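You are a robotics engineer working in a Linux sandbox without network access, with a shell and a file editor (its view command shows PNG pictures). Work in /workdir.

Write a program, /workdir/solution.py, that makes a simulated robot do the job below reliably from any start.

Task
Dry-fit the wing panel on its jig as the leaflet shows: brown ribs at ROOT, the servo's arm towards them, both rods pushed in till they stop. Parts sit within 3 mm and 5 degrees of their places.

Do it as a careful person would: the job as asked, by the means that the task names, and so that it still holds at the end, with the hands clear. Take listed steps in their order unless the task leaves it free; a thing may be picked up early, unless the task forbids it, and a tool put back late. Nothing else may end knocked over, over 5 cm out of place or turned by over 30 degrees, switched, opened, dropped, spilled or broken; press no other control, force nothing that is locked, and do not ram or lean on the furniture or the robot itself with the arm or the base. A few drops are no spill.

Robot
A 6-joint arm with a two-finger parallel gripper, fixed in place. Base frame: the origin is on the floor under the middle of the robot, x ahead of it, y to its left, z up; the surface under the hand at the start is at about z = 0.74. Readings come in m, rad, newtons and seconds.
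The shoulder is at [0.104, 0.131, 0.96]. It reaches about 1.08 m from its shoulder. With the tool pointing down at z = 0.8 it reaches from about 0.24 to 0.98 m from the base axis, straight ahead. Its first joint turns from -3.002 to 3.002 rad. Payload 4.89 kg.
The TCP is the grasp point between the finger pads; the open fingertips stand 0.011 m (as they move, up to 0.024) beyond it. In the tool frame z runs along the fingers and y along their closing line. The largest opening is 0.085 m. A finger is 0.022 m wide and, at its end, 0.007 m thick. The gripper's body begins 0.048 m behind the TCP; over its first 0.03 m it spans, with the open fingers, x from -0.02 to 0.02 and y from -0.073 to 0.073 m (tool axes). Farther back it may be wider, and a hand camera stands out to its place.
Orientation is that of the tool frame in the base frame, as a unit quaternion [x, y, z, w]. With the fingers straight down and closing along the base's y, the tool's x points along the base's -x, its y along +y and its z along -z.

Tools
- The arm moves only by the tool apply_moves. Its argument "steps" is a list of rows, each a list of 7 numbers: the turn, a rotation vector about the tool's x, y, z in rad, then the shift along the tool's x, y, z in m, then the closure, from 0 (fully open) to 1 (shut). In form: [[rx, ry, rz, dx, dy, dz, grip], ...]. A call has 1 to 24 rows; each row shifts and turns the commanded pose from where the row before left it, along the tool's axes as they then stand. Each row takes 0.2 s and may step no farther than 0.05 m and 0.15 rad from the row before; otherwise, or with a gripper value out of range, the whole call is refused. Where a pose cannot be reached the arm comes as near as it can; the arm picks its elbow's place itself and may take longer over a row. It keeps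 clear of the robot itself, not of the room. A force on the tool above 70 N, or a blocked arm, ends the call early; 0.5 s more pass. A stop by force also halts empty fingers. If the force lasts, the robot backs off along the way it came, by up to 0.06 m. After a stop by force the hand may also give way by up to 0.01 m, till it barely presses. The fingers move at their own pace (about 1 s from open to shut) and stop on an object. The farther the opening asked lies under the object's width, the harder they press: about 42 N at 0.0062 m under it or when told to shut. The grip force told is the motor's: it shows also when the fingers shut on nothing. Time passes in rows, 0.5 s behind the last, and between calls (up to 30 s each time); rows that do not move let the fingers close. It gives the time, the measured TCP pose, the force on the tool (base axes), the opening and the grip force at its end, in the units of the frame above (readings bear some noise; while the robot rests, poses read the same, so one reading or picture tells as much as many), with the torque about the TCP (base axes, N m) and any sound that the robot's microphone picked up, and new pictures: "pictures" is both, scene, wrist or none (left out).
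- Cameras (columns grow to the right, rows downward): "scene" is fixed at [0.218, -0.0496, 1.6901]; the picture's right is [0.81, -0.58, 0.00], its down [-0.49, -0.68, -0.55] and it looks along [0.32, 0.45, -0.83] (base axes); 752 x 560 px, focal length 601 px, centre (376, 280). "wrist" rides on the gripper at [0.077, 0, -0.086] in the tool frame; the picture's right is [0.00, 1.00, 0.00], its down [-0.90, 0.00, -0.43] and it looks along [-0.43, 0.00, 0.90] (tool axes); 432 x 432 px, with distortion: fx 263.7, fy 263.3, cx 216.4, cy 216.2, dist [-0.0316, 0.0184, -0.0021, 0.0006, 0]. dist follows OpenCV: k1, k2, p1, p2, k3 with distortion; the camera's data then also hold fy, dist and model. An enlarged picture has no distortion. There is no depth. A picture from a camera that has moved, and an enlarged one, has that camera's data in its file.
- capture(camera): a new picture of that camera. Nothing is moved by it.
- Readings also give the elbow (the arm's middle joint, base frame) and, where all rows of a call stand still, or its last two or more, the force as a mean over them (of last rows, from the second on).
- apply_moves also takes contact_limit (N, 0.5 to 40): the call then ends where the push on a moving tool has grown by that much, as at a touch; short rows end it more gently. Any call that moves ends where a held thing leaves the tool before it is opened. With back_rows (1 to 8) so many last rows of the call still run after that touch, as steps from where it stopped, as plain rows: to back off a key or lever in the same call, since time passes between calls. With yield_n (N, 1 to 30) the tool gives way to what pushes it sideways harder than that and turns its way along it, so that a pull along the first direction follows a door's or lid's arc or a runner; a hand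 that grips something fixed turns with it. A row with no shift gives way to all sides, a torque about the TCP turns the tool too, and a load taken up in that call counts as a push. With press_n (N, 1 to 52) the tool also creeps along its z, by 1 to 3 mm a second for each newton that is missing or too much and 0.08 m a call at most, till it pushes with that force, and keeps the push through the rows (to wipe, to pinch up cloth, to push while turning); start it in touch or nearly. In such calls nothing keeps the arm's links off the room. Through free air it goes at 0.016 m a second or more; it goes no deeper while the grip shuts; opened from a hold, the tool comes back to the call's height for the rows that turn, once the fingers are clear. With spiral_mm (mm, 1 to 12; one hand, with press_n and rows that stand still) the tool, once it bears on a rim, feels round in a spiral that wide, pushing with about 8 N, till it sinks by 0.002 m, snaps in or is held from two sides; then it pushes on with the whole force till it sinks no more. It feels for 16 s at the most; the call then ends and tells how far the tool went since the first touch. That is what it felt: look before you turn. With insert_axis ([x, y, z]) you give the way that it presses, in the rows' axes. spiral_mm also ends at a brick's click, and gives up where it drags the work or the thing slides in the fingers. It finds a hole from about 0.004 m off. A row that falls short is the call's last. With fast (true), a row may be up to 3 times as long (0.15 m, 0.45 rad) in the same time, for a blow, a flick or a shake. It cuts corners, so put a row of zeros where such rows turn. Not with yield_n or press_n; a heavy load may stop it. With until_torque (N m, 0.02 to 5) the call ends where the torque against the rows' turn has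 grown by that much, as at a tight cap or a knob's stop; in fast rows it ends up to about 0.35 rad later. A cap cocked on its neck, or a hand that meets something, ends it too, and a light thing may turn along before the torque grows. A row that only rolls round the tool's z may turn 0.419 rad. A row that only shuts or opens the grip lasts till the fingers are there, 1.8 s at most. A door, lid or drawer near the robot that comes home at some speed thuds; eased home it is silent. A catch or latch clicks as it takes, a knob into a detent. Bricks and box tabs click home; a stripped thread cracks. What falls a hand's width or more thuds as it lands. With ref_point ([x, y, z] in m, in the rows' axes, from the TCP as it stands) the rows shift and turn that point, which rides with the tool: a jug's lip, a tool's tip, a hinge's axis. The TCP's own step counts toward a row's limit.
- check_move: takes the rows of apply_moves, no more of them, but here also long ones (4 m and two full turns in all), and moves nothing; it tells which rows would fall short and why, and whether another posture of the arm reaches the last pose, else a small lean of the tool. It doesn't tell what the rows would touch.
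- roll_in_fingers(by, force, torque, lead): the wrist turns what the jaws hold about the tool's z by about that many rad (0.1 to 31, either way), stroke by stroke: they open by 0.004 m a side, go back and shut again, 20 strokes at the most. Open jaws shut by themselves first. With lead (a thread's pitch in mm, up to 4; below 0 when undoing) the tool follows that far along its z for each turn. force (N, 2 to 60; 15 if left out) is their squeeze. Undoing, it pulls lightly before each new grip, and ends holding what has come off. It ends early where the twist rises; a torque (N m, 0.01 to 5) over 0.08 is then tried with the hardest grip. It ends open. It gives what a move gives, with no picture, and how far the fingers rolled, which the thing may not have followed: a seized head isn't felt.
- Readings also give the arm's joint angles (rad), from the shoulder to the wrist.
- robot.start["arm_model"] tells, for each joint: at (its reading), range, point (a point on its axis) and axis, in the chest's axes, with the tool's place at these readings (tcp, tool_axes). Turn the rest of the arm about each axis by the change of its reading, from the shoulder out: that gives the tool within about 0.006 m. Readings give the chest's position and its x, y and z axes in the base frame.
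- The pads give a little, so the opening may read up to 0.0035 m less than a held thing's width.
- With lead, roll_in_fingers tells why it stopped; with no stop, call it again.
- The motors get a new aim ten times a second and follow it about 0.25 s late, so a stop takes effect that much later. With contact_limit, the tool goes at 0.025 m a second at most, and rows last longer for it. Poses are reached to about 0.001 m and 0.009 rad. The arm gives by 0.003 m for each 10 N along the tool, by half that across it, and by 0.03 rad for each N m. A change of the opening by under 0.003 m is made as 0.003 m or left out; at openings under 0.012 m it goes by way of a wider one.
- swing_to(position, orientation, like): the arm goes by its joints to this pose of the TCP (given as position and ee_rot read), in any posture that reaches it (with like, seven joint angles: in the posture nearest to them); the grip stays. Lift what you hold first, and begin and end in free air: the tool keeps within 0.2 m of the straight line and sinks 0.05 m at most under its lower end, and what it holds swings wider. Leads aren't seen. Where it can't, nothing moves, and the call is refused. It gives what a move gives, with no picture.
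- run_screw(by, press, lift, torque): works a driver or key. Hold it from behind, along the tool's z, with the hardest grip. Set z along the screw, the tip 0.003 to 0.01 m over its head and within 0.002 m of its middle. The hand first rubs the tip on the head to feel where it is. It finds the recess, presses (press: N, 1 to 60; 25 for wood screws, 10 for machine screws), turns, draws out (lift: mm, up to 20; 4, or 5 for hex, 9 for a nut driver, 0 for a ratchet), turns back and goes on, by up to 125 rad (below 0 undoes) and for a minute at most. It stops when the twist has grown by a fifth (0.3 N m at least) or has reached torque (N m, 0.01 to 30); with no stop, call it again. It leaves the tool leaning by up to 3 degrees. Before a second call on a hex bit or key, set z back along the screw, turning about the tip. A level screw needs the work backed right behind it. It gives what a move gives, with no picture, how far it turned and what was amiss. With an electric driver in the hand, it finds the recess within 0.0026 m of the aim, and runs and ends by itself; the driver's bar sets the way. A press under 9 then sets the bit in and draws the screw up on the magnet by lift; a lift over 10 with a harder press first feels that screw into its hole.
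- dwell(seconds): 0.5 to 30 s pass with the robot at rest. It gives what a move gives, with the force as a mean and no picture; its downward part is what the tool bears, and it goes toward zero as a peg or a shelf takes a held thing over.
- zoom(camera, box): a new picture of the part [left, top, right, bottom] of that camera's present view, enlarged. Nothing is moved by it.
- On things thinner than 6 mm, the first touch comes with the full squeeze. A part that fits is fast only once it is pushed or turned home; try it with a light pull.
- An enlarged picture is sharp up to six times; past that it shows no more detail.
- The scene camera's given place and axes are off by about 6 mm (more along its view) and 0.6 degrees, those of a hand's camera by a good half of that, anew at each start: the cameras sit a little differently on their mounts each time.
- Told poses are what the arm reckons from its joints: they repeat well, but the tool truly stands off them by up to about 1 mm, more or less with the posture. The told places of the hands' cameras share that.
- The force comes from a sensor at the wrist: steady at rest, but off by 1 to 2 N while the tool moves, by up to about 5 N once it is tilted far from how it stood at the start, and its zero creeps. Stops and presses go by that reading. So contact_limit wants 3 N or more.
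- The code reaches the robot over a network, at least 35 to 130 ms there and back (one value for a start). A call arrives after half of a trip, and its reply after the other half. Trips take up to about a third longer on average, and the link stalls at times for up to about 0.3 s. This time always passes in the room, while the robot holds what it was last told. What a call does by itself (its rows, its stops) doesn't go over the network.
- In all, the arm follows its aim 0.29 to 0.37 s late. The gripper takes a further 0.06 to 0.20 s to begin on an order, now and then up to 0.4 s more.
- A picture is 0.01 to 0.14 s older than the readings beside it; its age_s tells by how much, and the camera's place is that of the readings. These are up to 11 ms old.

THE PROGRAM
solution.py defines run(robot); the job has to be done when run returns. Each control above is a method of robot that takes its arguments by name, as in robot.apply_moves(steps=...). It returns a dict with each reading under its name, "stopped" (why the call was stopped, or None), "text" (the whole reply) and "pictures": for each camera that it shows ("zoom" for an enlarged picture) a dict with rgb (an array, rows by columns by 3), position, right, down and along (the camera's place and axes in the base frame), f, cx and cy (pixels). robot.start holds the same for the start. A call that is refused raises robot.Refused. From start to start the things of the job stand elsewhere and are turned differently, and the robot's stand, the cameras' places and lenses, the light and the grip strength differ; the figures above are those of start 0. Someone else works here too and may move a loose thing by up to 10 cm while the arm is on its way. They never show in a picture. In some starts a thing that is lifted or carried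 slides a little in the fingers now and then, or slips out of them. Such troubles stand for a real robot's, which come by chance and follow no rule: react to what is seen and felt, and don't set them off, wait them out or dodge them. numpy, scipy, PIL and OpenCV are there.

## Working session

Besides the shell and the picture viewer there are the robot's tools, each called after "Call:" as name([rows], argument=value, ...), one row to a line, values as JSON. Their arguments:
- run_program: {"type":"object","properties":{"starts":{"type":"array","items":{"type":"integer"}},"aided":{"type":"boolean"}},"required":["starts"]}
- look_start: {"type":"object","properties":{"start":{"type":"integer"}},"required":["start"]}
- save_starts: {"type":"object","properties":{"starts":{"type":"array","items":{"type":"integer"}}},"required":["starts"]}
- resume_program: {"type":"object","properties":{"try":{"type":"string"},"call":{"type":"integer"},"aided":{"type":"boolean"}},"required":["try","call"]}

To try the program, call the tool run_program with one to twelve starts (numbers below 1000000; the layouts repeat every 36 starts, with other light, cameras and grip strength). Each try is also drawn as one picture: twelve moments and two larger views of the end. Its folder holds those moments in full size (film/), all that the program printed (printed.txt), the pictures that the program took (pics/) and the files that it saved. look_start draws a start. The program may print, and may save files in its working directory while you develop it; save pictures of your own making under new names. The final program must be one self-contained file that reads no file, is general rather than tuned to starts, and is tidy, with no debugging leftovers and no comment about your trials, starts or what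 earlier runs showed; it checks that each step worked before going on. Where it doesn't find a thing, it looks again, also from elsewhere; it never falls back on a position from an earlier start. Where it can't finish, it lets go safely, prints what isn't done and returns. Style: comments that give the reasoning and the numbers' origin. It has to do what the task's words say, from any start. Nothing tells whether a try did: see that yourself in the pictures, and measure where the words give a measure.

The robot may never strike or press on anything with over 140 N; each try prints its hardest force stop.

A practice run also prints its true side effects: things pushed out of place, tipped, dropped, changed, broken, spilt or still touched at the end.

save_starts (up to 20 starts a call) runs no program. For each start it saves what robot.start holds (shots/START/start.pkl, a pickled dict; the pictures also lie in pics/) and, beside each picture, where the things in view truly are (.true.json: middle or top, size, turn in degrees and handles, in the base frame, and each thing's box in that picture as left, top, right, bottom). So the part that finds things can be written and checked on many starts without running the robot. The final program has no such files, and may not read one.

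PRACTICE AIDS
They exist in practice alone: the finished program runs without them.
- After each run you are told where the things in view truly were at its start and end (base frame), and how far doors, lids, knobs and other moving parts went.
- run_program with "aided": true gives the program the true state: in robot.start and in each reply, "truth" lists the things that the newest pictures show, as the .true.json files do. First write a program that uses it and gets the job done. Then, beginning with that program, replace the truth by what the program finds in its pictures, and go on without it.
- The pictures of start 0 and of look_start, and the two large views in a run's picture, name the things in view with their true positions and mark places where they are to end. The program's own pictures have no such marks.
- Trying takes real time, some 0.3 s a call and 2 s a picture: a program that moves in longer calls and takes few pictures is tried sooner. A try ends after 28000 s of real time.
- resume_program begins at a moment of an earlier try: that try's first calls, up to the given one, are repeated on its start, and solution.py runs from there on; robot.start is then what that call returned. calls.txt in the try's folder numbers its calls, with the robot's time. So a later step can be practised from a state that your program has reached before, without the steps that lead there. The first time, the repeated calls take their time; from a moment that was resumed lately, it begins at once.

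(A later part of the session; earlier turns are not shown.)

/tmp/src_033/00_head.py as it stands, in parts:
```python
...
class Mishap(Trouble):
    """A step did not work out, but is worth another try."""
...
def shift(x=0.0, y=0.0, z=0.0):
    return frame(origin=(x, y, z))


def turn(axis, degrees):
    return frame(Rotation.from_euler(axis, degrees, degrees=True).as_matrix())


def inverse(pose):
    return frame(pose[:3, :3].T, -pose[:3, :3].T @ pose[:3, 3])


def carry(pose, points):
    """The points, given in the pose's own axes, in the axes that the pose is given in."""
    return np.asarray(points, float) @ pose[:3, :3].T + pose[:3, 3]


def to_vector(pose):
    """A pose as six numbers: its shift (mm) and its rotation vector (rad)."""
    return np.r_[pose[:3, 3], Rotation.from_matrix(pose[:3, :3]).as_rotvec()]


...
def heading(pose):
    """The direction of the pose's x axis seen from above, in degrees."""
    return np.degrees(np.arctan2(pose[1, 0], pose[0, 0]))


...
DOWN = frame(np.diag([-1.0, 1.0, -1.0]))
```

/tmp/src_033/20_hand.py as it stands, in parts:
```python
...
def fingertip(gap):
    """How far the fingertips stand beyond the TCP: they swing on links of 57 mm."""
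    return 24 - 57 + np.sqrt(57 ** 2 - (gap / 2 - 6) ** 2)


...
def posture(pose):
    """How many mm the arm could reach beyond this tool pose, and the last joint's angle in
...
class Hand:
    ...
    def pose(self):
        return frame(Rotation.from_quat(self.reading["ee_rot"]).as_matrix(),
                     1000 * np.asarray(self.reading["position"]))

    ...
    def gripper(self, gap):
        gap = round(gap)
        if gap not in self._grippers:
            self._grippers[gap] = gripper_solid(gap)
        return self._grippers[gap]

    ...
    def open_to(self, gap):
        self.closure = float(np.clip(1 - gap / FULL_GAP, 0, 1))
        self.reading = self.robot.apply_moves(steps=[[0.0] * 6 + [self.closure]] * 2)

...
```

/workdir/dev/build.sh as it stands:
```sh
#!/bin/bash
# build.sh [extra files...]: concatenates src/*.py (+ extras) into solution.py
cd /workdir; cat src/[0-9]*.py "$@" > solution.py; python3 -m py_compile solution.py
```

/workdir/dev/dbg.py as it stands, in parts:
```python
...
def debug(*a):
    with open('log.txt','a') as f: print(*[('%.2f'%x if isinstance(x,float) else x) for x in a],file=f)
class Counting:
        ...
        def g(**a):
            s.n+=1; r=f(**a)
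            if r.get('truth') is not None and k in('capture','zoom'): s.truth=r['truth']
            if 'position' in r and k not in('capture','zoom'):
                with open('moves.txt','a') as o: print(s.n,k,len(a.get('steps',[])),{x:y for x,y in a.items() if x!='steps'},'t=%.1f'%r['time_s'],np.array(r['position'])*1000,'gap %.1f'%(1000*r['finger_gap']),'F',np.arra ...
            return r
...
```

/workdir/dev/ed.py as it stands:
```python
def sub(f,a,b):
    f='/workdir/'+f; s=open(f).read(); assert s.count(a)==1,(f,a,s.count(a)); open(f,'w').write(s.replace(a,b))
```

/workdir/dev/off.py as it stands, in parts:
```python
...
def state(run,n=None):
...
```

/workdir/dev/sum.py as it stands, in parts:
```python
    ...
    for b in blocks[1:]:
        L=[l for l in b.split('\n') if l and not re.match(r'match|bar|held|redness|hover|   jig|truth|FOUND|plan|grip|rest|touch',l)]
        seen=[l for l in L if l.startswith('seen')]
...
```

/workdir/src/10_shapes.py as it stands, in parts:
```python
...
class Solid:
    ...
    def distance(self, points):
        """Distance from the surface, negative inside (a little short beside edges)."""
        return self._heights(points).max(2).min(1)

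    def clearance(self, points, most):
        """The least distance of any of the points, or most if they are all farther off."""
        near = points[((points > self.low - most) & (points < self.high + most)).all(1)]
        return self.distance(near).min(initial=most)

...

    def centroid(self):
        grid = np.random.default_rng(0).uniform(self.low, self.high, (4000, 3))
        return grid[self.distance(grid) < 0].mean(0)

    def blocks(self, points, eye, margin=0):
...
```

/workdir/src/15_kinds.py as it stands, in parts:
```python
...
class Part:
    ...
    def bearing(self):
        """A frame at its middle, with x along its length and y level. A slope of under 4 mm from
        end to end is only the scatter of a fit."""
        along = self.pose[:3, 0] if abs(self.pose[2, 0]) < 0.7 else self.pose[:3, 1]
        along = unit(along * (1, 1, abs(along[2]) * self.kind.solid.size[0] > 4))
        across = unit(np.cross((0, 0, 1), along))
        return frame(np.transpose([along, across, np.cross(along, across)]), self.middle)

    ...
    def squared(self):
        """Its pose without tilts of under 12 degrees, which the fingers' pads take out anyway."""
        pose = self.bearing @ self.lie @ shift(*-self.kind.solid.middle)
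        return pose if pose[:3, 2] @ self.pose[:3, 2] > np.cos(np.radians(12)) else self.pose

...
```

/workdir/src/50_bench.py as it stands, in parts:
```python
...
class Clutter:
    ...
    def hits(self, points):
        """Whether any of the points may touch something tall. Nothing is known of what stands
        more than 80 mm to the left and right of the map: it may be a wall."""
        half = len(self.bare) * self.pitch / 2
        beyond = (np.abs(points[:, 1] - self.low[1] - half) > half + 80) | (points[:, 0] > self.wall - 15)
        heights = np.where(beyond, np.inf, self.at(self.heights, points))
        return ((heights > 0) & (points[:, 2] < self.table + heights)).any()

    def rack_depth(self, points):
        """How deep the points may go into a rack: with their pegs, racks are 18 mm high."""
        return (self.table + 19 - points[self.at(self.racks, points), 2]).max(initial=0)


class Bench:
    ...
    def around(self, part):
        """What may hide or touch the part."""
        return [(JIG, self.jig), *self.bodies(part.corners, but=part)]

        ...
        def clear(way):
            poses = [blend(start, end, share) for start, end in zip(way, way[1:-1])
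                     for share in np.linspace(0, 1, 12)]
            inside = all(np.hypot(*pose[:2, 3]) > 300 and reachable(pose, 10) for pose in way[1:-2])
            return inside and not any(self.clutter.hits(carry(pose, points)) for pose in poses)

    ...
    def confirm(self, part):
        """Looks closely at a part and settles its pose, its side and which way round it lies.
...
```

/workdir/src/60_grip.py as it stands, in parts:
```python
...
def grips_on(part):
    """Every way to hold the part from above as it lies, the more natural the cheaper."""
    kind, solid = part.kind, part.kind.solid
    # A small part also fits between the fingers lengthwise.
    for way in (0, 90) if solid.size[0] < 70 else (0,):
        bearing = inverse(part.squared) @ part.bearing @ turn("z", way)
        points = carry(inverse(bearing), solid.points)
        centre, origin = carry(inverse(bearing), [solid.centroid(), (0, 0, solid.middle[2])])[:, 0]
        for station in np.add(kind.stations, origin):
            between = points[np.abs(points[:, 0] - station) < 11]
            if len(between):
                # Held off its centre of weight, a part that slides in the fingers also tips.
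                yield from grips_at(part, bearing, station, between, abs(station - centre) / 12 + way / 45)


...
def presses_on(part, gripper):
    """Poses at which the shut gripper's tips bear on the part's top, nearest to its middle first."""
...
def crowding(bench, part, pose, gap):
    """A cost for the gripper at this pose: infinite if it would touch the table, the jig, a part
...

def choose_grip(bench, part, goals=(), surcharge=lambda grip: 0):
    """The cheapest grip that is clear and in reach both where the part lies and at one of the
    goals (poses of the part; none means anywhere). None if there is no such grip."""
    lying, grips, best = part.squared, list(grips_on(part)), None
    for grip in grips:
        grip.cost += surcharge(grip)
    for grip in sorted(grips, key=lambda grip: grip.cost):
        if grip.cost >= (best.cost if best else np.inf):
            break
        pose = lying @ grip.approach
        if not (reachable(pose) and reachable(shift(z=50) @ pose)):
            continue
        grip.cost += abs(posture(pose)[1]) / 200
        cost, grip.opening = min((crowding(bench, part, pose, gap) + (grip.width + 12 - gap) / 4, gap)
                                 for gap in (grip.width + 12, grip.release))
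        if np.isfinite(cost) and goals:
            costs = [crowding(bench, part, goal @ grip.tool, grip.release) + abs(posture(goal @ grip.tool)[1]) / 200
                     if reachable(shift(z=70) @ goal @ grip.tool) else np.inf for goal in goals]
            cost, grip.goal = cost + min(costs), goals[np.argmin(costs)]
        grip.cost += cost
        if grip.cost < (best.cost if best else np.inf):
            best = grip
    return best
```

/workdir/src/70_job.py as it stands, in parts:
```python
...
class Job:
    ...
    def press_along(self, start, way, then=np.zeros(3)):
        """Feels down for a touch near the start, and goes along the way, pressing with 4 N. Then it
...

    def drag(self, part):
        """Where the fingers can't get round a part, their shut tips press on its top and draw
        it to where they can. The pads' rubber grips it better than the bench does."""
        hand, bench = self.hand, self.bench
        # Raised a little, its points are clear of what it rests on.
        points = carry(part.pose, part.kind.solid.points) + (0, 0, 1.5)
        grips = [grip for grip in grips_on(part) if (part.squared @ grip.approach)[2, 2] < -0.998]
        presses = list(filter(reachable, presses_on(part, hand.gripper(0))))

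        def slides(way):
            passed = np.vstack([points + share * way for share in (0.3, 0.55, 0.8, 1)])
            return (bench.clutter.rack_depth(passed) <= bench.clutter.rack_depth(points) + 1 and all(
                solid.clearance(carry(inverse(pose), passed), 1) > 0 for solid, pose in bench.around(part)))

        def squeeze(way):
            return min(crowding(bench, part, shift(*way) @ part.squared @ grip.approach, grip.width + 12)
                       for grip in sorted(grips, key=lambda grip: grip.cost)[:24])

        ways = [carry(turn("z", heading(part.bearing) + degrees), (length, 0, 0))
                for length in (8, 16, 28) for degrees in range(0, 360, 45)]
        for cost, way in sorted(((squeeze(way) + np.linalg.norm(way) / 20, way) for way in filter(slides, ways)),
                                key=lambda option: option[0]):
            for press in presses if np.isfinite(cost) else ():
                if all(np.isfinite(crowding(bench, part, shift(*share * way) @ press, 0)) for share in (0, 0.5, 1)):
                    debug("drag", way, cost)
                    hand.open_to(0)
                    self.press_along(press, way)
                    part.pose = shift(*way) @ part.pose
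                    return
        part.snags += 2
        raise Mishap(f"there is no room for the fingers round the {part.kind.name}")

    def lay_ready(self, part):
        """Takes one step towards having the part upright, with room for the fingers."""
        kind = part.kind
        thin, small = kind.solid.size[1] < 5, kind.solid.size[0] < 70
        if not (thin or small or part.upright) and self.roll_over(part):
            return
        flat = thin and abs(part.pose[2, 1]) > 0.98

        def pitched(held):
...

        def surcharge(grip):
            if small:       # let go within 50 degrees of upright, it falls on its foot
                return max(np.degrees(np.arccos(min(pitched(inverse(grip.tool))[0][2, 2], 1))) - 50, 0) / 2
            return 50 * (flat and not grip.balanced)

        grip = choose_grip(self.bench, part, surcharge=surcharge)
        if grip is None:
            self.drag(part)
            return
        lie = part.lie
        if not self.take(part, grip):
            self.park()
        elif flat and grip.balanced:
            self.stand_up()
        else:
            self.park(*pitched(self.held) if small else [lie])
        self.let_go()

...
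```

Call:
resume_program(try="033_start44", call=498, aided=true)

```text
start 44: the program ran to its end; ended at 845 s after 34 calls; force stops 0; side effects: none; picture: runs/037_start44/film.png
truly, at the start (base frame, m): tip plate middle [0.569, 0.622, 0.766], turned -90.0 degrees; pale rib middle [0.569, 0.767, 0.762], turned -90.0 degrees; pale rib middle [0.569, 0.738, 0.762], turned -90.0 degrees; pale rib middle [0.569, 0.68, 0.762], turned -90.0 degrees; pale rib middle [0.569, 0.651, 0.762], turned -90.0 degrees; pale rib middle [0.569, 0.564, 0.762], turned -90.0 degrees; root rib middle [0.569, 0.709, 0.762], turned -90.0 degrees; root rib middle [0.569, 0.593, 0.762], turned -90.0 degrees; slotted spar middle [0.798, 0.109, 0.758], turned -7.0 degrees; slotted spar middle [0.644, 0.067, 0.759], turned 0.0 degrees; leading edge strip middle [0.644, 0.036, 0.76], turned 0.0 degrees; trailing edge strip middle [0.644, 0.005, 0.758], turned 0.0 degrees; top spar middle [0.571, -0.054, 0.752], turned -177.0 degrees; top spar middle [0.569, -0.095, 0.743], turned -4.0 degrees; wing joiner rod middle [0.717, 0.225, 0.764], turned -90.0 degrees; locating rod middle [0.751, 0.225, 0.763], turned -90.0 degrees
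truly, at the end (base frame, m): tip plate middle [0.569, 0.622, 0.766], turned -90.0 degrees; pale rib middle [0.569, 0.767, 0.762], turned -90.0 degrees; pale rib middle [0.569, 0.738, 0.762], turned -90.0 degrees; pale rib middle [0.569, 0.68, 0.762], turned -90.0 degrees; pale rib middle [0.569, 0.651, 0.762], turned -90.0 degrees; pale rib middle [0.569, 0.564, 0.762], turned -90.0 degrees; root rib middle [0.569, 0.709, 0.762], turned -90.0 degrees; root rib middle [0.569, 0.593, 0.762], turned -90.0 degrees; slotted spar middle [0.603, 0.33, 0.765], turned 90.0 degrees; slotted spar middle [0.543, 0.33, 0.765], turned -90.0 degrees; leading edge strip middle [0.498, 0.33, 0.766], turned -90.0 degrees; trailing edge strip middle [0.652, 0.33, 0.764], turned -90.0 degrees; top spar middle [0.571, -0.054, 0.752], turned -177.0 degrees; top spar middle [0.569, -0.095, 0.743], turned -4.0 degrees; wing joiner rod middle [0.717, 0.225, 0.764], turned -90.0 degrees; locating rod middle [0.751, 0.225, 0.763], turned -90.0 degrees
The wing panel is dry-fitted.
```

```bash
cd /workdir && sed -i "s/|rest|touch'/|rest|touch|novelty'/" dev/sum.py && python3 dev/sum.py 034 035 036 037 | cut -c1-220; grep -h "^try\|^novelty" runs/03[5-7]*/log.txt | cut -c1-70 | head -30
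```

```text
## 034_start39
= resumed

= slotted spar 431

## 035_start40
= resumed

= brown rib 545
try 
  560 (-3 393 4) h-4 t62 e0.57 minf: 
  574 (-3 393 4) h-4 t63 e0.53 minf: ! fingers met something on their way down to the brown rib 
  586 (-2 393 4) h-5 t59 e0.58 minf: ! fingers met something on their way down to the brown rib 
  598 (-2 392 2) h-5 t55 e0.59 minf ERR2: ! fingers met something on their way down to the brown rib 
  610 (-3 392 2) h-5 t55 e0.55 minf ERR2: ! fingers met something on their way down to the brown rib try no 
  677 (-2 392 2) h-5 t55 e0.59 minf ERR2: !lost try no try 
  735 (-2 393 1) h-5 t68 e0.55 minf: 
  749 (-2 393 1) h-5 t68 e0.58 minf: ! fingers met something on their way down to the brown rib 
  761 (-1 394 0) h-5 t89 e0.53 minf: topple None 3.70 
  788 (-165 3 -4) h90 t0 e0.62 m242.0: d-0.2 
  814 (0 -110 14) h0 t0 e0.52 m0.2:
= slotted spar 814

## 036_start41
= resumed

= pale rib 739
try 
  755 (1 86 16) h0 t89 e0.49 minf: topple None 3.60 
  782 (-164 1 -4) h90 t0 e0.57 m240.7: 
  816 (-164 1 -4) h90 t0 e0.56 m240.6: d0.0 
  840 (0 66 13) h0 t0 e0.50 m0.4:
= slotted spar 840

## 037_start44
= resumed

= servo 498
try 
  513 (-1 -1 25) h-91 t0 e0.33 m1.3:
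= slotted spar 513

try [569.14 671.93 768.16] 0.36 0.54124904 0.54
novelty 0.631565
try [601.87 362.97 771.22] 0.53 0.85783345 0.08
novelty 0.075426355
try [568.16 657.24 780.32] 0.11 0.3704244 0.37
novelty 0.3153926
try [569.73 673.09 756.07] 0.49 0.7754804 0.76
novelty 0.6626831
try [576.21 465.93 774.3 ] 0.56 0.9493747 0.84
novelty 0.74371207
try [574.44 327.09 782.45] 0.28 0.7913263 0.79
novelty 0.73900485
```

```bash
cd /workdir && grep -v "^match\|^redness\|^   jig\|^held\|^truth" runs/035_start40/log.txt | sed -n '3,40p' | cut -c1-150; grep "contact_limit" runs/035_start40/moves.txt | head -14 | cut -c1-135
```

```text
===== brown rib 545
try [569.14 671.93 768.16] 0.36 0.54124904 0.54
novelty 0.631565
seen 560 [ -3.1 393.1   4.2] h-4 tilt 62 0.57 0.64698 mis inf TRUE root rib [ 1.41 -0.03  1.12] yaw -94.0 tilt 62
seen 574 [ -3.4 393.2   4.3] h-4 tilt 63 0.53 0.61084425 mis inf TRUE root rib [ 1.67 -0.15  1.04] yaw -94.0 tilt 62
plan [558.88 685.64 784.81   0.    -0.    -4.94] 1.78 14.88 2.88
hover [ 0.81 -0.08  0.03  0.26 -0.    0.02]
MISHAP the fingers met something on their way down to the brown rib
seen 586 [ -2.9 393.1   4.4] h-5 tilt 59 0.58 0.65598404 mis inf TRUE root rib [ 1.17 -0.08  0.93] yaw -96.0 tilt 58
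plan [529.32 685.47 784.7   -0.    -0.    -5.37] 4.51 18.94 6.94
hover [ 0.38  0.11  0.14  0.17 -0.01  0.02]
MISHAP the fingers met something on their way down to the brown rib
seen 598 [ -2.8 392.6   2.5] h-5 tilt 55 0.59 0.6976583 mis inf TRUE root rib [2.1  0.45 0.85] yaw -99.0 tilt 54
plan [558.54 684.29 782.43  -0.11  -2.3   -5.51] 7.44 15.27 3.27
hover [ 0.58 -0.09  0.04  0.05 -0.01  0.02]
MISHAP the fingers met something on their way down to the brown rib
seen 610 [ -3.1 392.8   2.8] h-5 tilt 55 0.55 0.70796806 mis inf TRUE root rib [2.4  0.27 0.49] yaw -99.0 tilt 55
plan [533.18 684.92 782.01  -0.11  -2.29  -5.52] 8.17 19.84 7.84
hover [ 0.56  0.01  0.17  0.05 -0.01  0.05]
MISHAP the fingers met something on their way down to the brown rib
try [601.87 362.97 771.22] 0.53 0.85783345 0.08
novelty 0.075426355
refused [601.75 361.36 756.71] 0.58 0.79842484 0.32
seen 677 [ -2.9 392.6   2.5] h-5 tilt 55 0.59 0.7211318 mis inf TRUE root rib [2.19 0.41 0.85] yaw -99.0 tilt 54
plan [504.7  686.91 782.12 -55.55   2.68 164.73] 10.53 18.88 6.88
hover [ 0.94  0.55  0.51  0.05 -0.03 -0.03]
grip None 4.40 6.88 29.90 [-3.   0.4 14.5] [-0.45  0.28  1.11]
STOP stopped in row 20: the held thing left the tool; the commanded pose is now the measured one
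MISHAP the brown rib is not between the fingers
try [568.16 657.24 780.32] 0.11 0.3704244 0.37
novelty 0.3153926
refused [617.41 654.3  782.24] 0.19 0.11015862 0.07
try [569.73 673.09 756.07] 0.49 0.7754804 0.76
novelty 0.6626831
seen 735 [ -2.3 393.6   1.6] h-5 tilt 68 0.55 0.68922037 mis inf TRUE root rib [1.57 0.5  0.72] yaw -100.0 tilt 67
seen 749 [ -2.2 393.7   1.7] h-5 tilt 68 0.58 0.70071614 mis inf TRUE root rib [1.47 0.34 0.68] yaw -100.0 tilt 67
plan [584.91 682.37 783.65   0.58  11.93  -5.48] 6.72 16.32 4.32
hover [ 0.39 -0.04 -0.04  0.13  0.01 -0.01]
578 apply_moves 7 {'contact_limit': 5} t=931.0 [559.6 685.1 803.9] gap 14.3 F [ 0.6  0.7 -0.1] T [-0.11  0.07  0.  ] 
579 apply_moves 14 {'contact_limit': 4} t=934.0 [559.3 685.6 790.9] gap 15.0 F [1.2 1.8 0.4] T [-0.1   0.12  0.02] stopped in row 12: t
590 apply_moves 7 {'contact_limit': 5} t=955.6 [529.5 685.5 803.7] gap 18.7 F [ 1.5  0.8 -0.3] T [-0.13  0.21  0.01] 
591 apply_moves 14 {'contact_limit': 4} t=957.7 [529.7 685.8 797.2] gap 18.7 F [ 1.1  0.5 -0.7] T [-0.07  0.13 -0.01] stopped in row 8:
602 apply_moves 6 {'contact_limit': 5} t=979.1 [559.2 684.2 806.6] gap 15.0 F [0.9 0.9 0. ] T [-0.15  0.12  0.  ] 
603 apply_moves 17 {'contact_limit': 4} t=981.3 [559.1 684.5 799.1] gap 15.0 F [1.4 0.6 1.4] T [-0.1   0.18  0.  ] stopped in row 8: th
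614 apply_moves 6 {'contact_limit': 5} t=1002.7 [533.5 685.1 806.1] gap 20.1 F [0.5 0.8 0.1] T [-0.1   0.05 -0.01] 
615 apply_moves 17 {'contact_limit': 4} t=1005.2 [533.6 685.6 797.4] gap 20.1 F [1.  0.7 0.1] T [-0.1   0.11  0.  ] stopped in row 9: t
682 apply_moves 6 {'contact_limit': 5} t=1118.6 [505.5 687.9 805.7] gap 18.4 F [ 0.7 -0.4 -0.3] T [0.08 0.02 0.03] 
683 apply_moves 17 {'contact_limit': 4} t=1122.7 [505.9 687.7 783.4] gap 18.7 F [ 1.5 -0.4  2.3] T [-0.05  0.11 -0.04] 
686 apply_moves 8 {'contact_limit': 10} t=1126.9 [505.6 687.7 801.6] gap 4.1 F [ 0.8  0.4 -1.8] T [-0.02 -0.09 -0.05] 
753 apply_moves 7 {'contact_limit': 5} t=1240.6 [585.6 682.1 802.1] gap 16.7 F [ 1.   0.4 -0.1] T [-0.06  0.13 -0.01] 
754 apply_moves 14 {'contact_limit': 4} t=1244.0 [585.5 681.7 785.6] gap 16.7 F [ 0.7 -0.1  1.3] T [-0.03  0.09  0.  ] stopped in row 1
765 apply_moves 8 {'contact_limit': 5} t=1264.6 [565.1 675.5 792.5] gap 39.1 F [1.1 0.3 0. ] T [-0.04  0.14 -0.01] 
```

```bash
cd /workdir && cat > /tmp/e3.py <<'EOF'
import sys; sys.path.insert(0,'dev')
from ed import sub
sub('src/10_shapes.py','''    def centroid(self):
        grid = np.random.default_rng(0).uniform(self.low, self.high, (4000, 3))
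        return grid[self.distance(grid) < 0].mean(0)
''','''    def filling(self):
        """Points spread evenly through the body."""
        points = np.random.default_rng(0).uniform(self.low, self.high, (4000, 3))
        return points[self.distance(points) < 0]
''')
sub('src/60_grip.py','''    kind, solid = part.kind, part.kind.solid
    # A small''','''    kind, solid = part.kind, part.kind.solid
    filling = solid.filling()
    # A small''')
sub('src/60_grip.py','carry(inverse(bearing), solid.points)','carry(inverse(bearing), np.vstack([solid.points, filling]))')
sub('src/60_grip.py','[solid.centroid(), ','[filling.mean(0), ')
sub('src/60_grip.py','''        grip.cost += abs(posture(pose)[1]) / 200
''','''        if not np.isfinite(crowding(bench, part, lying @ grip.tool, grip.width + 2)):
            continue                    # a neighbour would be pinched with it
        grip.cost += abs(posture(pose)[1]) / 200
''')
EOF
python3 /tmp/e3.py; dev/build.sh dev/dbg.py; cat > dev/o_grip.py <<'EOF'
import sys; sys.path.insert(0,'/workdir/dev')
from off import *
for run,n in (('035_start40',560),('035_start40',598),('035_start40',735),('035_start40',761),('033_start39',399)):
    j=state(run,n); b=j.bench
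    p=[p for p in b.parts if p.place is None and p.kind.name in ('brown rib','servo')]; p=p[0] if n==399 and 0 else min(p,key=lambda p:(p.kind.name!='servo',p.pose[2,2]))
    t=time.time(); g=choose_grip(b,p); print(run,n,p.kind.name,time.time()-t, g and (to_vector(p.squared@g.approach@inverse(DOWN))*[1,1,1,57,57,57],g.cost,g.width,g.opening))
EOF
python3 dev/o_grip.py
```

```text
035_start40 560 brown rib 0.8193917274475098 (array([538.52, 679.3 , 785.  ,   0.  ,  -0.  ,  -4.97]), np.float64(3.447430060510184), np.float64(19.400083769128468), np.float64(31.400083769128468))
035_start40 598 brown rib 1.1314761638641357 (array([518.04, 680.65, 780.66,  -0.11,  -2.3 ,  -5.51]), np.float64(5.76870289756662), np.float64(16.71962893410318), np.float64(28.71962893410318))
035_start40 735 brown rib 0.5758655071258545 (array([549.3 , 678.31, 781.45,   0.  ,  -0.  ,  -5.52]), np.float64(2.617380403878329), np.float64(21.75521921707814), np.float64(33.755219217078135))
035_start40 761 brown rib 0.24799680709838867 (array([564.9 , 675.05, 779.65,   0.  ,   0.  ,  -5.35]), np.float64(0.7927184009071424), np.float64(27.530638876777317), np.float64(39.53063887677732))
033_start39 399 servo 0.15182733535766602 (array([698.36, 550.49, 768.87,   0.  ,   0.  , -17.47]), np.float64(0.792506109998162), np.float64(30.030159241231033), np.float64(42.03015924123103))
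```

Call:
resume_program(try="033_start40", call=545, aided=true)

```text
start 40: the program ran to its end; ended at 1127 s after 141 calls; force stops 0; side effects: none; picture: runs/038_start40/film.png
truly, at the start (base frame, m): tip plate middle [0.569, 0.571, 0.766], turned -90.0 degrees; pale rib middle [0.569, 0.716, 0.762], turned -90.0 degrees; pale rib middle [0.569, 0.687, 0.762], turned -90.0 degrees; pale rib middle [0.569, 0.629, 0.762], turned -90.0 degrees; pale rib middle [0.569, 0.6, 0.762], turned -90.0 degrees; pale rib middle [0.569, 0.513, 0.762], turned -90.0 degrees; root rib middle [0.569, 0.658, 0.762], turned -90.0 degrees; root rib middle [0.569, 0.542, 0.762], turned -90.0 degrees; slotted spar middle [0.644, 0.048, 0.759], turned 0.0 degrees; slotted spar middle [0.507, 0.09, 0.747], turned -178.0 degrees; leading edge strip middle [0.644, -0.014, 0.76], turned 0.0 degrees; trailing edge strip middle [0.644, -0.045, 0.758], turned 0.0 degrees; top spar middle [0.591, -0.163, 0.743], turned -171.0 degrees; top spar middle [0.573, -0.109, 0.752], turned -2.0 degrees; wing joiner rod middle [0.717, 0.175, 0.764], turned -90.0 degrees; locating rod middle [0.751, 0.175, 0.763], turned -90.0 degrees
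truly, at the end (base frame, m): tip plate middle [0.569, 0.571, 0.766], turned -90.0 degrees; pale rib middle [0.569, 0.716, 0.762], turned -90.0 degrees; pale rib middle [0.393, 0.277, 0.742], turned 9.0 degrees; pale rib middle [0.569, 0.629, 0.762], turned -90.0 degrees; pale rib middle [0.569, 0.6, 0.762], turned -90.0 degrees; pale rib middle [0.569, 0.513, 0.762], turned -90.0 degrees; root rib middle [0.576, 0.17, 0.772], turned -90.0 degrees; root rib middle [0.576, 0.126, 0.772], turned -90.0 degrees; slotted spar middle [0.603, 0.28, 0.765], turned 90.0 degrees; slotted spar middle [0.543, 0.28, 0.765], turned -90.0 degrees; leading edge strip middle [0.498, 0.28, 0.766], turned -90.0 degrees; trailing edge strip middle [0.653, 0.28, 0.764], turned -90.0 degrees; top spar middle [0.591, -0.163, 0.743], turned -171.0 degrees; top spar middle [0.573, -0.109, 0.752], turned -2.0 degrees; wing joiner rod middle [0.717, 0.175, 0.764], turned -90.0 degrees; locating rod middle [0.751, 0.175, 0.763], turned -90.0 degrees
The wing panel is dry-fitted.
```

```bash
cd /workdir && cat > /tmp/e3.py <<'EOF'
import sys; sys.path.insert(0,'dev')
from ed import sub
sub('src/60_grip.py','''        if not np.isfinite(crowding(bench, part, lying @ grip.tool, grip.width + 2)):
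            continue                    # a neighbour would be pinched with it
''','''        if pinches(bench, part, lying @ grip.tool, grip):
            continue
''')
sub('src/60_grip.py','''def choose_grip(''','''def pinches(bench, part, pose, grip):
    """Whether the pads would shut on something else as well as the part."""
    others = np.vstack([carry(inverse(pose) @ place, solid.points) for solid, place in bench.around(part)])
    between = (np.abs(others[:, :2]) < (11, grip.width / 2 + 6)).all(1)
    return (others[between, 2] < fingertip(grip.width)).any()


def choose_grip(''')
sub('src/70_job.py','''            return min(crowding(bench, part, shift(*way) @ part.squared @ grip.approach, grip.width + 12)
                       for grip in sorted(grips, key=lambda grip: grip.cost)[:24])
''','''            poses = [(shift(*way) @ part.squared @ grip.tool, grip) for grip in grips]
            return min((crowding(bench, part, pose, grip.width + 12) for pose, grip in poses
                        if not pinches(bench, part, pose, grip)), default=np.inf)
''')
sub('src/70_job.py','''        grips = [grip for grip in grips_on(part) if (part.squared @ grip.approach)[2, 2] < -0.998]
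''','''        grips = sorted(grips_on(part), key=lambda grip: grip.cost)[:24]
''')
EOF
python3 /tmp/e3.py; dev/build.sh dev/dbg.py; python3 dev/o_grip.py
```

```text
035_start40 560 brown rib 0.9501461982727051 None
035_start40 598 brown rib 0.977292537689209 (array([622.03, 666.05, 784.59,   0.47,   9.63,  -5.49]), np.float64(12.25531673794723), np.float64(13.610452688326525), np.float64(18.610452688326525))
035_start40 735 brown rib 0.9327967166900635 None
035_start40 761 brown rib 0.6035122871398926 None
033_start39 399 servo 0.11520147323608398 (array([698.36, 550.49, 768.87,   0.  ,   0.  , -17.47]), np.float64(0.792506109998162), np.float64(30.030159241231033), np.float64(42.03015924123103))
```

Call:
resume_program(try="033_start40", call=545, aided=true)

```text
start 40: the program ran to its end; ended at 2298 s after 980 calls; force stops 0; side effects: none; picture: runs/039_start40/film.png
truly, at the start (base frame, m): tip plate middle [0.569, 0.571, 0.766], turned -90.0 degrees; pale rib middle [0.569, 0.716, 0.762], turned -90.0 degrees; pale rib middle [0.569, 0.687, 0.762], turned -90.0 degrees; pale rib middle [0.569, 0.629, 0.762], turned -90.0 degrees; pale rib middle [0.569, 0.6, 0.762], turned -90.0 degrees; pale rib middle [0.569, 0.513, 0.762], turned -90.0 degrees; root rib middle [0.569, 0.658, 0.762], turned -90.0 degrees; root rib middle [0.569, 0.542, 0.762], turned -90.0 degrees; slotted spar middle [0.644, 0.048, 0.759], turned 0.0 degrees; slotted spar middle [0.507, 0.09, 0.747], turned -178.0 degrees; leading edge strip middle [0.644, -0.014, 0.76], turned 0.0 degrees; trailing edge strip middle [0.644, -0.045, 0.758], turned 0.0 degrees; top spar middle [0.591, -0.163, 0.743], turned -171.0 degrees; top spar middle [0.573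, -0.109, 0.752], turned -2.0 degrees; wing joiner rod middle [0.717, 0.175, 0.764], turned -90.0 degrees; locating rod middle [0.751, 0.175, 0.763], turned -90.0 degrees
truly, at the end (base frame, m): tip plate middle [0.569, 0.571, 0.766], turned -90.0 degrees; pale rib middle [0.569, 0.716, 0.762], turned -90.0 degrees; pale rib middle [0.569, 0.69, 0.762], turned -90.0 degrees; pale rib middle [0.569, 0.629, 0.762], turned -90.0 degrees; pale rib middle [0.569, 0.6, 0.762], turned -90.0 degrees; pale rib middle [0.569, 0.513, 0.762], turned -90.0 degrees; root rib middle [0.57, 0.673, 0.762], turned -94.0 degrees; root rib middle [0.576, 0.126, 0.772], turned -90.0 degrees; slotted spar middle [0.603, 0.28, 0.765], turned 90.0 degrees; slotted spar middle [0.543, 0.28, 0.765], turned -90.0 degrees; leading edge strip middle [0.498, 0.28, 0.766], turned -90.0 degrees; trailing edge strip middle [0.653, 0.28, 0.764], turned -90.0 degrees; top spar middle [0.591, -0.163, 0.743], turned -171.0 degrees; top spar middle [0.573, -0.109, 0.752], turned -2.0 degrees; wing joiner rod middle [0.717, 0.175, 0.764], turned -90.0 degrees; locating rod middle [0.751, 0.175, 0.763], turned -90.0 degrees
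Trying again: there is no room for the fingers round the brown rib.
Stopped: the brown rib could not be fitted. Not fitted: brown rib.
```

```bash
cd /workdir && python3 dev/sum.py 039 | cut -c1-200; grep "^plan\|^grip\|^touch" runs/039*/log.txt | cut -c1-130
```

```text
## 039_start40
= resumed

= brown rib 545
try 
  560 (-3 393 4) h-5 t62 e0.57 minf: 
  574 (-3 393 4) h-5 t62 e0.53 minf: !re is no room for the fingers round the brown rib 
  580 (-3 393 4) h-5 t62 e0.55 minf: !re is no room for the fingers round the brown rib try no 
  641 (-3 393 4) h-5 t62 e0.56 minf: !re is no room for the fingers round the brown rib 
  647 (-3 392 3) h-5 t63 e0.51 minf: !re is no room for the fingers round the brown rib try no 
  708 (-3 392 4) h-4 t63 e0.55 minf: !re is no room for the fingers round the brown rib 
  714 (-3 393 4) h-5 t62 e0.57 minf: !re is no room for the fingers round the brown rib 
  770 (-3 393 4) h-5 t62 e0.52 minf: !re is no room for the fingers round the brown rib 
  776 (-3 393 4) h-5 t62 e0.55 minf: !re is no room for the fingers round the brown rib try no try no 
  842 (-3 393 4) h-5 t62 e0.53 minf: !re is no room for the fingers round the brown rib 
  848 (-3 393 4) h-4 t63 e0.51 minf: !re is no room for the fingers round the brown rib try no 
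  909 (-2 393 4) h-5 t62 e0.58 minf: !re is no room for the fingers round the brown rib 
  915 (-3 393 4) h-4 t62 e0.54 minf: !re is no room for the fingers round the brown rib try no 
  977 (-3 393 4) h-5 t62 e0.54 minf: !re is no room for the fingers round the brown rib 
  983 (-3 393 4) h-5 t62 e0.54 minf: !re is no room for the fingers round the brown rib try no 
  1045 (-3 393 4) h-4 t62 e0.53 minf: !re is no room for the fingers round the brown rib 
  1051 (-3 393 4) h-5 t62 e0.50 minf: !re is no room for the fingers rou
```

```bash
cd /workdir && cat > /tmp/e3.py <<'EOF'
import sys; sys.path.insert(0,'dev')
from ed import sub
a=open('src/70_job.py').read(); i=a.index('    def drag(self'); k=a.index('    def lay_ready(self')
open('src/70_job.py','w').write(a[:i]+'''    def drag(self, part):
        """Presses the shut fingertips on the part's top and draws it to where the fingers can get
        round it or, failing that, as far as it will slide. The pads grip it better than the bench."""
        hand, bench = self.hand, self.bench
        # Raised a little, its points are clear of what it rests on.
        points = carry(part.pose, part.kind.solid.points) + (0, 0, 1.5)
        plumb = [grip for grip in grips_on(part) if (part.squared @ grip.approach)[:3, 2] @ part.bearing[:3, 2] < -0.999]
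        presses = list(filter(reachable, presses_on(part, hand.gripper(0))))

        def slides(way):
            passed = np.vstack([points + share * way for share in np.linspace(0.2, 1, 6)])
            return (passed[:, 0].min() > bench.clutter.low[0] - 60 and not bench.clutter.hits(passed)
                    and bench.clutter.rack_depth(passed) < bench.clutter.rack_depth(points) + 1
                    and all(solid.clearance(carry(inverse(pose), passed), 1) > 0 for solid, pose in bench.around(part)))

        def cost(way):
            poses = [(shift(*way) @ part.squared @ grip.tool, grip) for grip in plumb[::2]]
            costs = [grip.cost + crowding(bench, part, pose, grip.width + 12) for pose, grip in poses
                     if not pinches(bench, part, pose, grip)]
            return min([*np.add(costs, np.linalg.norm(way) / 20), 100 - np.linalg.norm(way)])

        ways = [carry(turn("z", heading(part.bearing) + degrees), (length, 0, 0))
                for length in (10, 22, 45) for degrees in range(0, 360, 45)]
        for way, press in itertools.product(sorted(filter(slides, ways), key=cost), presses):
            if all(np.isfinite(crowding(bench, part, shift(*share * way) @ press, 0)) for share in (0, 0.5, 1)):
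                debug("drag", way, cost(way))
                hand.open_to(0)
                self.press_along(press, way)
                part.pose = shift(*way) @ part.pose
                return
        part.snags += 2
        raise Mishap(f"there is no room for the fingers round the {part.kind.name}")

    def make_room(self, part):
        """Lays aside a loose part that stands in the fingers' way, or else drags the part clear."""
        bench, points = self.bench, carry(part.pose, part.kind.solid.points)
        gaps = {other: other.kind.solid.clearance(carry(inverse(other.pose), points), 14)
                for other in bench.parts if other is not part and other.place is None}
        for other in sorted((other for other in gaps if gaps[other] < 14), key=gaps.get):
            if not bench.confirm(other):
                bench.parts.remove(other)
                return
            if choose_grip(bench, other):
                debug("aside", other.kind.name)
                self.lay_ready(other)
                return
        self.drag(part)

'''+a[k:])
sub('src/70_job.py','''            self.drag(part)
            return
        lie''','''            self.make_room(part)
            return
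        lie''')
EOF
python3 /tmp/e3.py; dev/build.sh dev/dbg.py
```

```text
(no output)
```

Call:
resume_program(try="033_start40", call=545, aided=true)

```text
start 40: the program ran to its end; ended at 1123 s after 136 calls; force stops 0; side effects: none; picture: runs/040_start40/film.png
truly, at the start (base frame, m): tip plate middle [0.569, 0.571, 0.766], turned -90.0 degrees; pale rib middle [0.569, 0.716, 0.762], turned -90.0 degrees; pale rib middle [0.569, 0.687, 0.762], turned -90.0 degrees; pale rib middle [0.569, 0.629, 0.762], turned -90.0 degrees; pale rib middle [0.569, 0.6, 0.762], turned -90.0 degrees; pale rib middle [0.569, 0.513, 0.762], turned -90.0 degrees; root rib middle [0.569, 0.658, 0.762], turned -90.0 degrees; root rib middle [0.569, 0.542, 0.762], turned -90.0 degrees; slotted spar middle [0.644, 0.048, 0.759], turned 0.0 degrees; slotted spar middle [0.507, 0.09, 0.747], turned -178.0 degrees; leading edge strip middle [0.644, -0.014, 0.76], turned 0.0 degrees; trailing edge strip middle [0.644, -0.045, 0.758], turned 0.0 degrees; top spar middle [0.591, -0.163, 0.743], turned -171.0 degrees; top spar middle [0.573, -0.109, 0.752], turned -2.0 degrees; wing joiner rod middle [0.717, 0.175, 0.764], turned -90.0 degrees; locating rod middle [0.751, 0.175, 0.763], turned -90.0 degrees
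truly, at the end (base frame, m): tip plate middle [0.569, 0.571, 0.766], turned -90.0 degrees; pale rib middle [0.569, 0.716, 0.762], turned -90.0 degrees; pale rib middle [0.401, 0.279, 0.742], turned 169.0 degrees; pale rib middle [0.569, 0.629, 0.762], turned -90.0 degrees; pale rib middle [0.569, 0.6, 0.762], turned -90.0 degrees; pale rib middle [0.569, 0.513, 0.762], turned -90.0 degrees; root rib middle [0.576, 0.17, 0.772], turned -90.0 degrees; root rib middle [0.576, 0.126, 0.772], turned -90.0 degrees; slotted spar middle [0.603, 0.28, 0.765], turned 90.0 degrees; slotted spar middle [0.543, 0.28, 0.765], turned -90.0 degrees; leading edge strip middle [0.498, 0.28, 0.766], turned -90.0 degrees; trailing edge strip middle [0.653, 0.28, 0.764], turned -90.0 degrees; top spar middle [0.591, -0.163, 0.743], turned -171.0 degrees; top spar middle [0.573, -0.109, 0.752], turned -2.0 degrees; wing joiner rod middle [0.717, 0.175, 0.764], turned -90.0 degrees; locating rod middle [0.751, 0.175, 0.763], turned -90.0 degrees
The wing panel is dry-fitted.
```

```bash
cd /workdir && python3 dev/sum.py 040 | cut -c1-200; grep "^plan\|^grip\|^touch" runs/040*/log.txt | cut -c1-130
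```

```text
## 040_start40
= resumed

= brown rib 545
try 
  560 (-3 393 5) h-5 t62 e0.52 minf: 
  574 (-3 393 4) h-5 t62 e0.54 minf: aside pale rib 
  600 (-2 394 1) h-5 t86 e0.56 minf: topple None 3.70 
  627 (-220 0 -4) h90 t0 e0.64 m297.2: d-0.2 
  663 (0 -110 13) h0 t0 e0.53 m0.5:
= slotted spar 663

plan [ 611.74  693.81  782.37   18.57  -13.82 -176.27] 19.06 13 5.72
grip None 4.10 5.72 30.30 [ 1.8 -0.3  0. ] [-0.25 -0.25  0.14]
plan [563.95 674.54 779.94   0.     0.    -4.98] 0.67 39.53 27.53
grip None 27.50 27.53 33.90 [1.4 2.4 0.1] [-0.77  0.32 -0.16]
plan [353.15 273.4  771.87   0.     0.    90.1 ] 0.46 16.03 4.03
grip None 4.10 4.03 30.70 [ 1.4  1.1 -0.1] [-0.91  0.83 -0.23]
```

```bash
cd /workdir && echo "0.55 2" > dev/drop.txt && dev/build.sh dev/dbg.py dev/drop.py
```

```text
(no output)
```

Call:
run_program(starts=[45,46,47,48], aided=true)

```text
start 45: the program ran to its end; ended at 2407 s after 1487 calls; force stops 0; side effects: none; picture: runs/041_start45/film.png
truly, at the start (base frame, m): tip plate middle [0.569, 0.672, 0.766], turned -90.0 degrees; pale rib middle [0.569, 0.817, 0.762], turned -90.0 degrees; pale rib middle [0.569, 0.788, 0.762], turned -90.0 degrees; pale rib middle [0.569, 0.73, 0.762], turned -90.0 degrees; pale rib middle [0.569, 0.701, 0.762], turned -90.0 degrees; pale rib middle [0.569, 0.614, 0.762], turned -90.0 degrees; root rib middle [0.569, 0.759, 0.762], turned -90.0 degrees; root rib middle [0.569, 0.643, 0.762], turned -90.0 degrees; slotted spar middle [0.633, 0.169, 0.754], turned 3.0 degrees; slotted spar middle [0.642, 0.13, 0.759], turned 0.0 degrees; leading edge strip middle [0.644, 0.086, 0.76], turned 0.0 degrees; trailing edge strip middle [0.644, 0.055, 0.758], turned 0.0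 degrees; top spar middle [0.644, 0.024, 0.755], turned 0.0 degrees; top spar middle [0.571, -0.048, 0.743], turned 7.0 degrees; wing joiner rod middle [0.717, 0.275, 0.764], turned -90.0 degrees; locating rod middle [0.751, 0.275, 0.763], turned -90.0 degrees
truly, at the end (base frame, m): tip plate middle [0.576, 0.534, 0.776], turned -90.0 degrees; pale rib middle [0.575, 0.49, 0.772], turned -90.0 degrees; pale rib middle [0.575, 0.446, 0.772], turned -90.0 degrees; pale rib middle [0.575, 0.402, 0.772], turned -90.0 degrees; pale rib middle [0.575, 0.358, 0.772], turned -90.0 degrees; pale rib middle [0.576, 0.314, 0.772], turned -90.0 degrees; root rib middle [0.576, 0.27, 0.772], turned -90.0 degrees; root rib middle [0.576, 0.226, 0.772], turned -90.0 degrees; slotted spar middle [0.543, 0.38, 0.765], turned 90.0 degrees; slotted spar middle [0.603, 0.38, 0.765], turned 90.0 degrees; leading edge strip middle [0.498, 0.38, 0.766], turned -90.0 degrees; trailing edge strip middle [0.653, 0.38, 0.764], turned -90.0 degrees; top spar middle [0.543, 0.376, 0.782], turned 90.0 degrees; top spar middle [0.603, 0.376, 0.777], turned -90.0 degrees; wing joiner rod middle [0.557, 0.247, 0.77], turned 90.0 degrees; locating rod middle [0.62, 0.248, 0.767], turned 90.0 degrees
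Trying again: the slotted spar is not between the fingers.
Trying again: the trailing edge strip is not between the fingers.
Trying again: the servo tray is not between the fingers.
Trying again: the brown rib is not between the fingers.
Trying again: the pale rib is not between the fingers.
Trying again: the top spar is not between the fingers.
The wing panel is dry-fitted.

start 46: the program ran to its end; ended at 3213 s after 1901 calls; force stops 6, the hardest at 73 N; side effects: none; picture: runs/041_start46/film.png
truly, at the start (base frame, m): tip plate middle [0.569, 0.672, 0.766], turned -90.0 degrees; pale rib middle [0.569, 0.817, 0.762], turned -90.0 degrees; pale rib middle [0.569, 0.788, 0.762], turned -90.0 degrees; pale rib middle [0.569, 0.73, 0.762], turned -90.0 degrees; pale rib middle [0.569, 0.701, 0.762], turned -90.0 degrees; pale rib middle [0.569, 0.614, 0.762], turned -90.0 degrees; root rib middle [0.569, 0.759, 0.762], turned -90.0 degrees; root rib middle [0.569, 0.643, 0.762], turned -90.0 degrees; slotted spar middle [0.659, 0.134, 0.759], turned 1.0 degrees; slotted spar middle [0.724, 0.175, 0.747], turned 0.0 degrees; leading edge strip middle [0.644, 0.086, 0.76], turned 0.0 degrees; trailing edge strip middle [0.644, 0.055, 0.758], turned 0.0 degrees; top spar middle [0.643, 0.011, 0.755], turned -1.0 degrees; top spar middle [0.596, -0.067, 0.743], turned -1.0 degrees; wing joiner rod middle [0.717, 0.275, 0.764], turned -90.0 degrees; locating rod middle [0.751, 0.275, 0.763], turned -90.0 degrees
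truly, at the end (base frame, m): tip plate middle [0.575, 0.534, 0.776], turned -90.0 degrees; pale rib middle [0.575, 0.49, 0.772], turned -90.0 degrees; pale rib middle [0.575, 0.446, 0.772], turned -90.0 degrees; pale rib middle [0.575, 0.402, 0.772], turned -90.0 degrees; pale rib middle [0.575, 0.358, 0.772], turned -90.0 degrees; pale rib middle [0.575, 0.315, 0.772], turned -90.0 degrees; root rib middle [0.575, 0.271, 0.772], turned -90.0 degrees; root rib middle [0.575, 0.227, 0.772], turned -90.0 degrees; slotted spar middle [0.603, 0.381, 0.765], turned 90.0 degrees; slotted spar middle [0.543, 0.381, 0.765], turned 90.0 degrees; leading edge strip middle [0.498, 0.381, 0.766], turned -90.0 degrees; trailing edge strip middle [0.653, 0.381, 0.764], turned -90.0 degrees; top spar middle [0.543, 0.375, 0.782], turned -90.0 degrees; top spar middle [0.603, 0.376, 0.777], turned -90.0 degrees; wing joiner rod middle [0.556, 0.247, 0.77], turned -90.0 degrees; locating rod middle [0.619, 0.248, 0.767], turned 90.0 degrees
Trying again: the slotted spar is not between the fingers.
Trying again: the trailing edge strip is not between the fingers.
Trying again: the servo tray is not between the fingers.
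Trying again: the servo is not between the fingers.
Trying again: the brown rib is not between the fingers.
Trying again: the pale rib is not between the fingers.
Trying again: the tip plate is not between the fingers.
Trying again: the top spar is not between the fingers.
Trying again: the black rod is not between the fingers.
The wing panel is dry-fitted.

start 47: the program ran to its end; ended at 3407 s after 2155 calls; force stops 0; side effects: none; picture: runs/041_start47/film.png
truly, at the start (base frame, m): tip plate middle [0.569, 0.671, 0.766], turned -90.0 degrees; pale rib middle [0.569, 0.816, 0.762], turned -90.0 degrees; pale rib middle [0.569, 0.787, 0.762], turned -90.0 degrees; pale rib middle [0.569, 0.729, 0.762], turned -90.0 degrees; pale rib middle [0.569, 0.7, 0.762], turned -90.0 degrees; pale rib middle [0.569, 0.613, 0.762], turned -90.0 degrees; root rib middle [0.569, 0.758, 0.762], turned -90.0 degrees; root rib middle [0.569, 0.642, 0.762], turned -90.0 degrees; slotted spar middle [0.653, 0.182, 0.747], turned 1.0 degrees; slotted spar middle [0.644, 0.125, 0.759], turned -3.0 degrees; leading edge strip middle [0.644, 0.086, 0.76], turned 0.0 degrees; trailing edge strip middle [0.644, 0.055, 0.758], turned 0.0 degrees; top spar middle [0.725, -0.079, 0.743], turned 175.0 degrees; top spar middle [0.647, -0.011, 0.755], turned 9.0 degrees; wing joiner rod middle [0.717, 0.275, 0.764], turned -90.0 degrees; locating rod middle [0.751, 0.275, 0.763], turned -90.0 degrees
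truly, at the end (base frame, m): tip plate middle [0.576, 0.534, 0.776], turned -90.0 degrees; pale rib middle [0.576, 0.49, 0.772], turned -90.0 degrees; pale rib middle [0.576, 0.446, 0.772], turned -90.0 degrees; pale rib middle [0.576, 0.402, 0.772], turned -90.0 degrees; pale rib middle [0.576, 0.358, 0.772], turned -90.0 degrees; pale rib middle [0.575, 0.315, 0.772], turned -90.0 degrees; root rib middle [0.575, 0.271, 0.772], turned -90.0 degrees; root rib middle [0.575, 0.226, 0.772], turned -90.0 degrees; slotted spar middle [0.543, 0.38, 0.765], turned 90.0 degrees; slotted spar middle [0.603, 0.38, 0.765], turned 90.0 degrees; leading edge strip middle [0.498, 0.38, 0.766], turned -90.0 degrees; trailing edge strip middle [0.653, 0.38, 0.764], turned -90.0 degrees; top spar middle [0.603, 0.376, 0.777], turned 90.0 degrees; top spar middle [0.543, 0.375, 0.782], turned 90.0 degrees; wing joiner rod middle [0.557, 0.247, 0.77], turned -89.0 degrees; locating rod middle [0.62, 0.248, 0.767], turned 90.0 degrees
Trying again: the slotted spar is not between the fingers.
Trying again: the leading edge strip is not between the fingers.
Trying again: the trailing edge strip is not between the fingers.
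Trying again: there is no bare table on which to lay the trailing edge strip.
Trying again: the trailing edge strip is no longer where it was.
Trying again: the fingers shut on nothing at the trailing edge strip.
Trying again: the servo tray is not between the fingers.
Trying again: the fingers shut on nothing at the servo tray.
Trying again: the servo tray will not go into its place.
Trying again: the servo is not between the fingers.
Trying again: the pale rib is not between the fingers.
Trying again: the top spar is not between the fingers.
The wing panel is dry-fitted.

start 48: the program ran to its end; ended at 2450 s after 1448 calls; force stops 0; side effects: none; picture: runs/041_start48/film.png
truly, at the start (base frame, m): tip plate middle [0.569, 0.671, 0.766], turned -90.0 degrees; pale rib middle [0.569, 0.816, 0.762], turned -90.0 degrees; pale rib middle [0.569, 0.787, 0.762], turned -90.0 degrees; pale rib middle [0.569, 0.729, 0.762], turned -90.0 degrees; pale rib middle [0.569, 0.7, 0.762], turned -90.0 degrees; pale rib middle [0.569, 0.613, 0.762], turned -90.0 degrees; root rib middle [0.569, 0.758, 0.762], turned -90.0 degrees; root rib middle [0.569, 0.642, 0.762], turned -90.0 degrees; slotted spar middle [0.646, 0.175, 0.747], turned 1.0 degrees; slotted spar middle [0.654, 0.135, 0.759], turned -2.0 degrees; leading edge strip middle [0.644, 0.086, 0.76], turned 0.0 degrees; trailing edge strip middle [0.644, 0.055, 0.758], turned 0.0 degrees; top spar middle [0.673, -0.078, 0.743], turned 9.0 degrees; top spar middle [0.643, -0.007, 0.755], turned -5.0 degrees; wing joiner rod middle [0.717, 0.275, 0.764], turned -90.0 degrees; locating rod middle [0.751, 0.275, 0.763], turned -90.0 degrees
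truly, at the end (base frame, m): tip plate middle [0.569, 0.671, 0.766], turned -90.0 degrees; pale rib middle [0.569, 0.816, 0.762], turned -90.0 degrees; pale rib middle [0.569, 0.787, 0.762], turned -90.0 degrees; pale rib middle [0.569, 0.7, 0.762], turned -90.0 degrees; pale rib middle [0.569, 0.613, 0.762], turned -90.0 degrees; root rib middle [0.569, 0.642, 0.762], turned -90.0 degrees; slotted spar middle [0.543, 0.38, 0.765], turned 90.0 degrees; slotted spar middle [0.603, 0.38, 0.765], turned 90.0 degrees; leading edge strip middle [0.498, 0.38, 0.766], turned -90.0 degrees; trailing edge strip middle [0.653, 0.38, 0.764], turned -90.0 degrees; top spar middle [0.673, -0.078, 0.743], turned 9.0 degrees; top spar middle [0.643, -0.007, 0.755], turned -5.0 degrees; wing joiner rod middle [0.717, 0.275, 0.764], turned -90.0 degrees; locating rod middle [0.751, 0.275, 0.763], turned -90.0 degrees; servo mount middle [0.739, 0.45, 0.758], turned -90.0 degrees; flat wing servo middle [0.701, 0.624, 0.753], turned -161.0 degrees
Trying again: the slotted spar is not between the fingers.
Trying again: the leading edge strip is not between the fingers.
Trying again: there is no bare table on which to lay the leading edge strip.
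Trying again: the trailing edge strip is not between the fingers.
Trying again: the fingers shut on nothing at the trailing edge strip.
Stopped: the trailing edge strip could not be fitted. Not fitted: trailing edge strip, servo tray, servo, brown rib, brown rib, pale rib, pale rib, pale rib, pale rib, pale rib, tip plate, top spar, top spar, black rod, steel rod.
```

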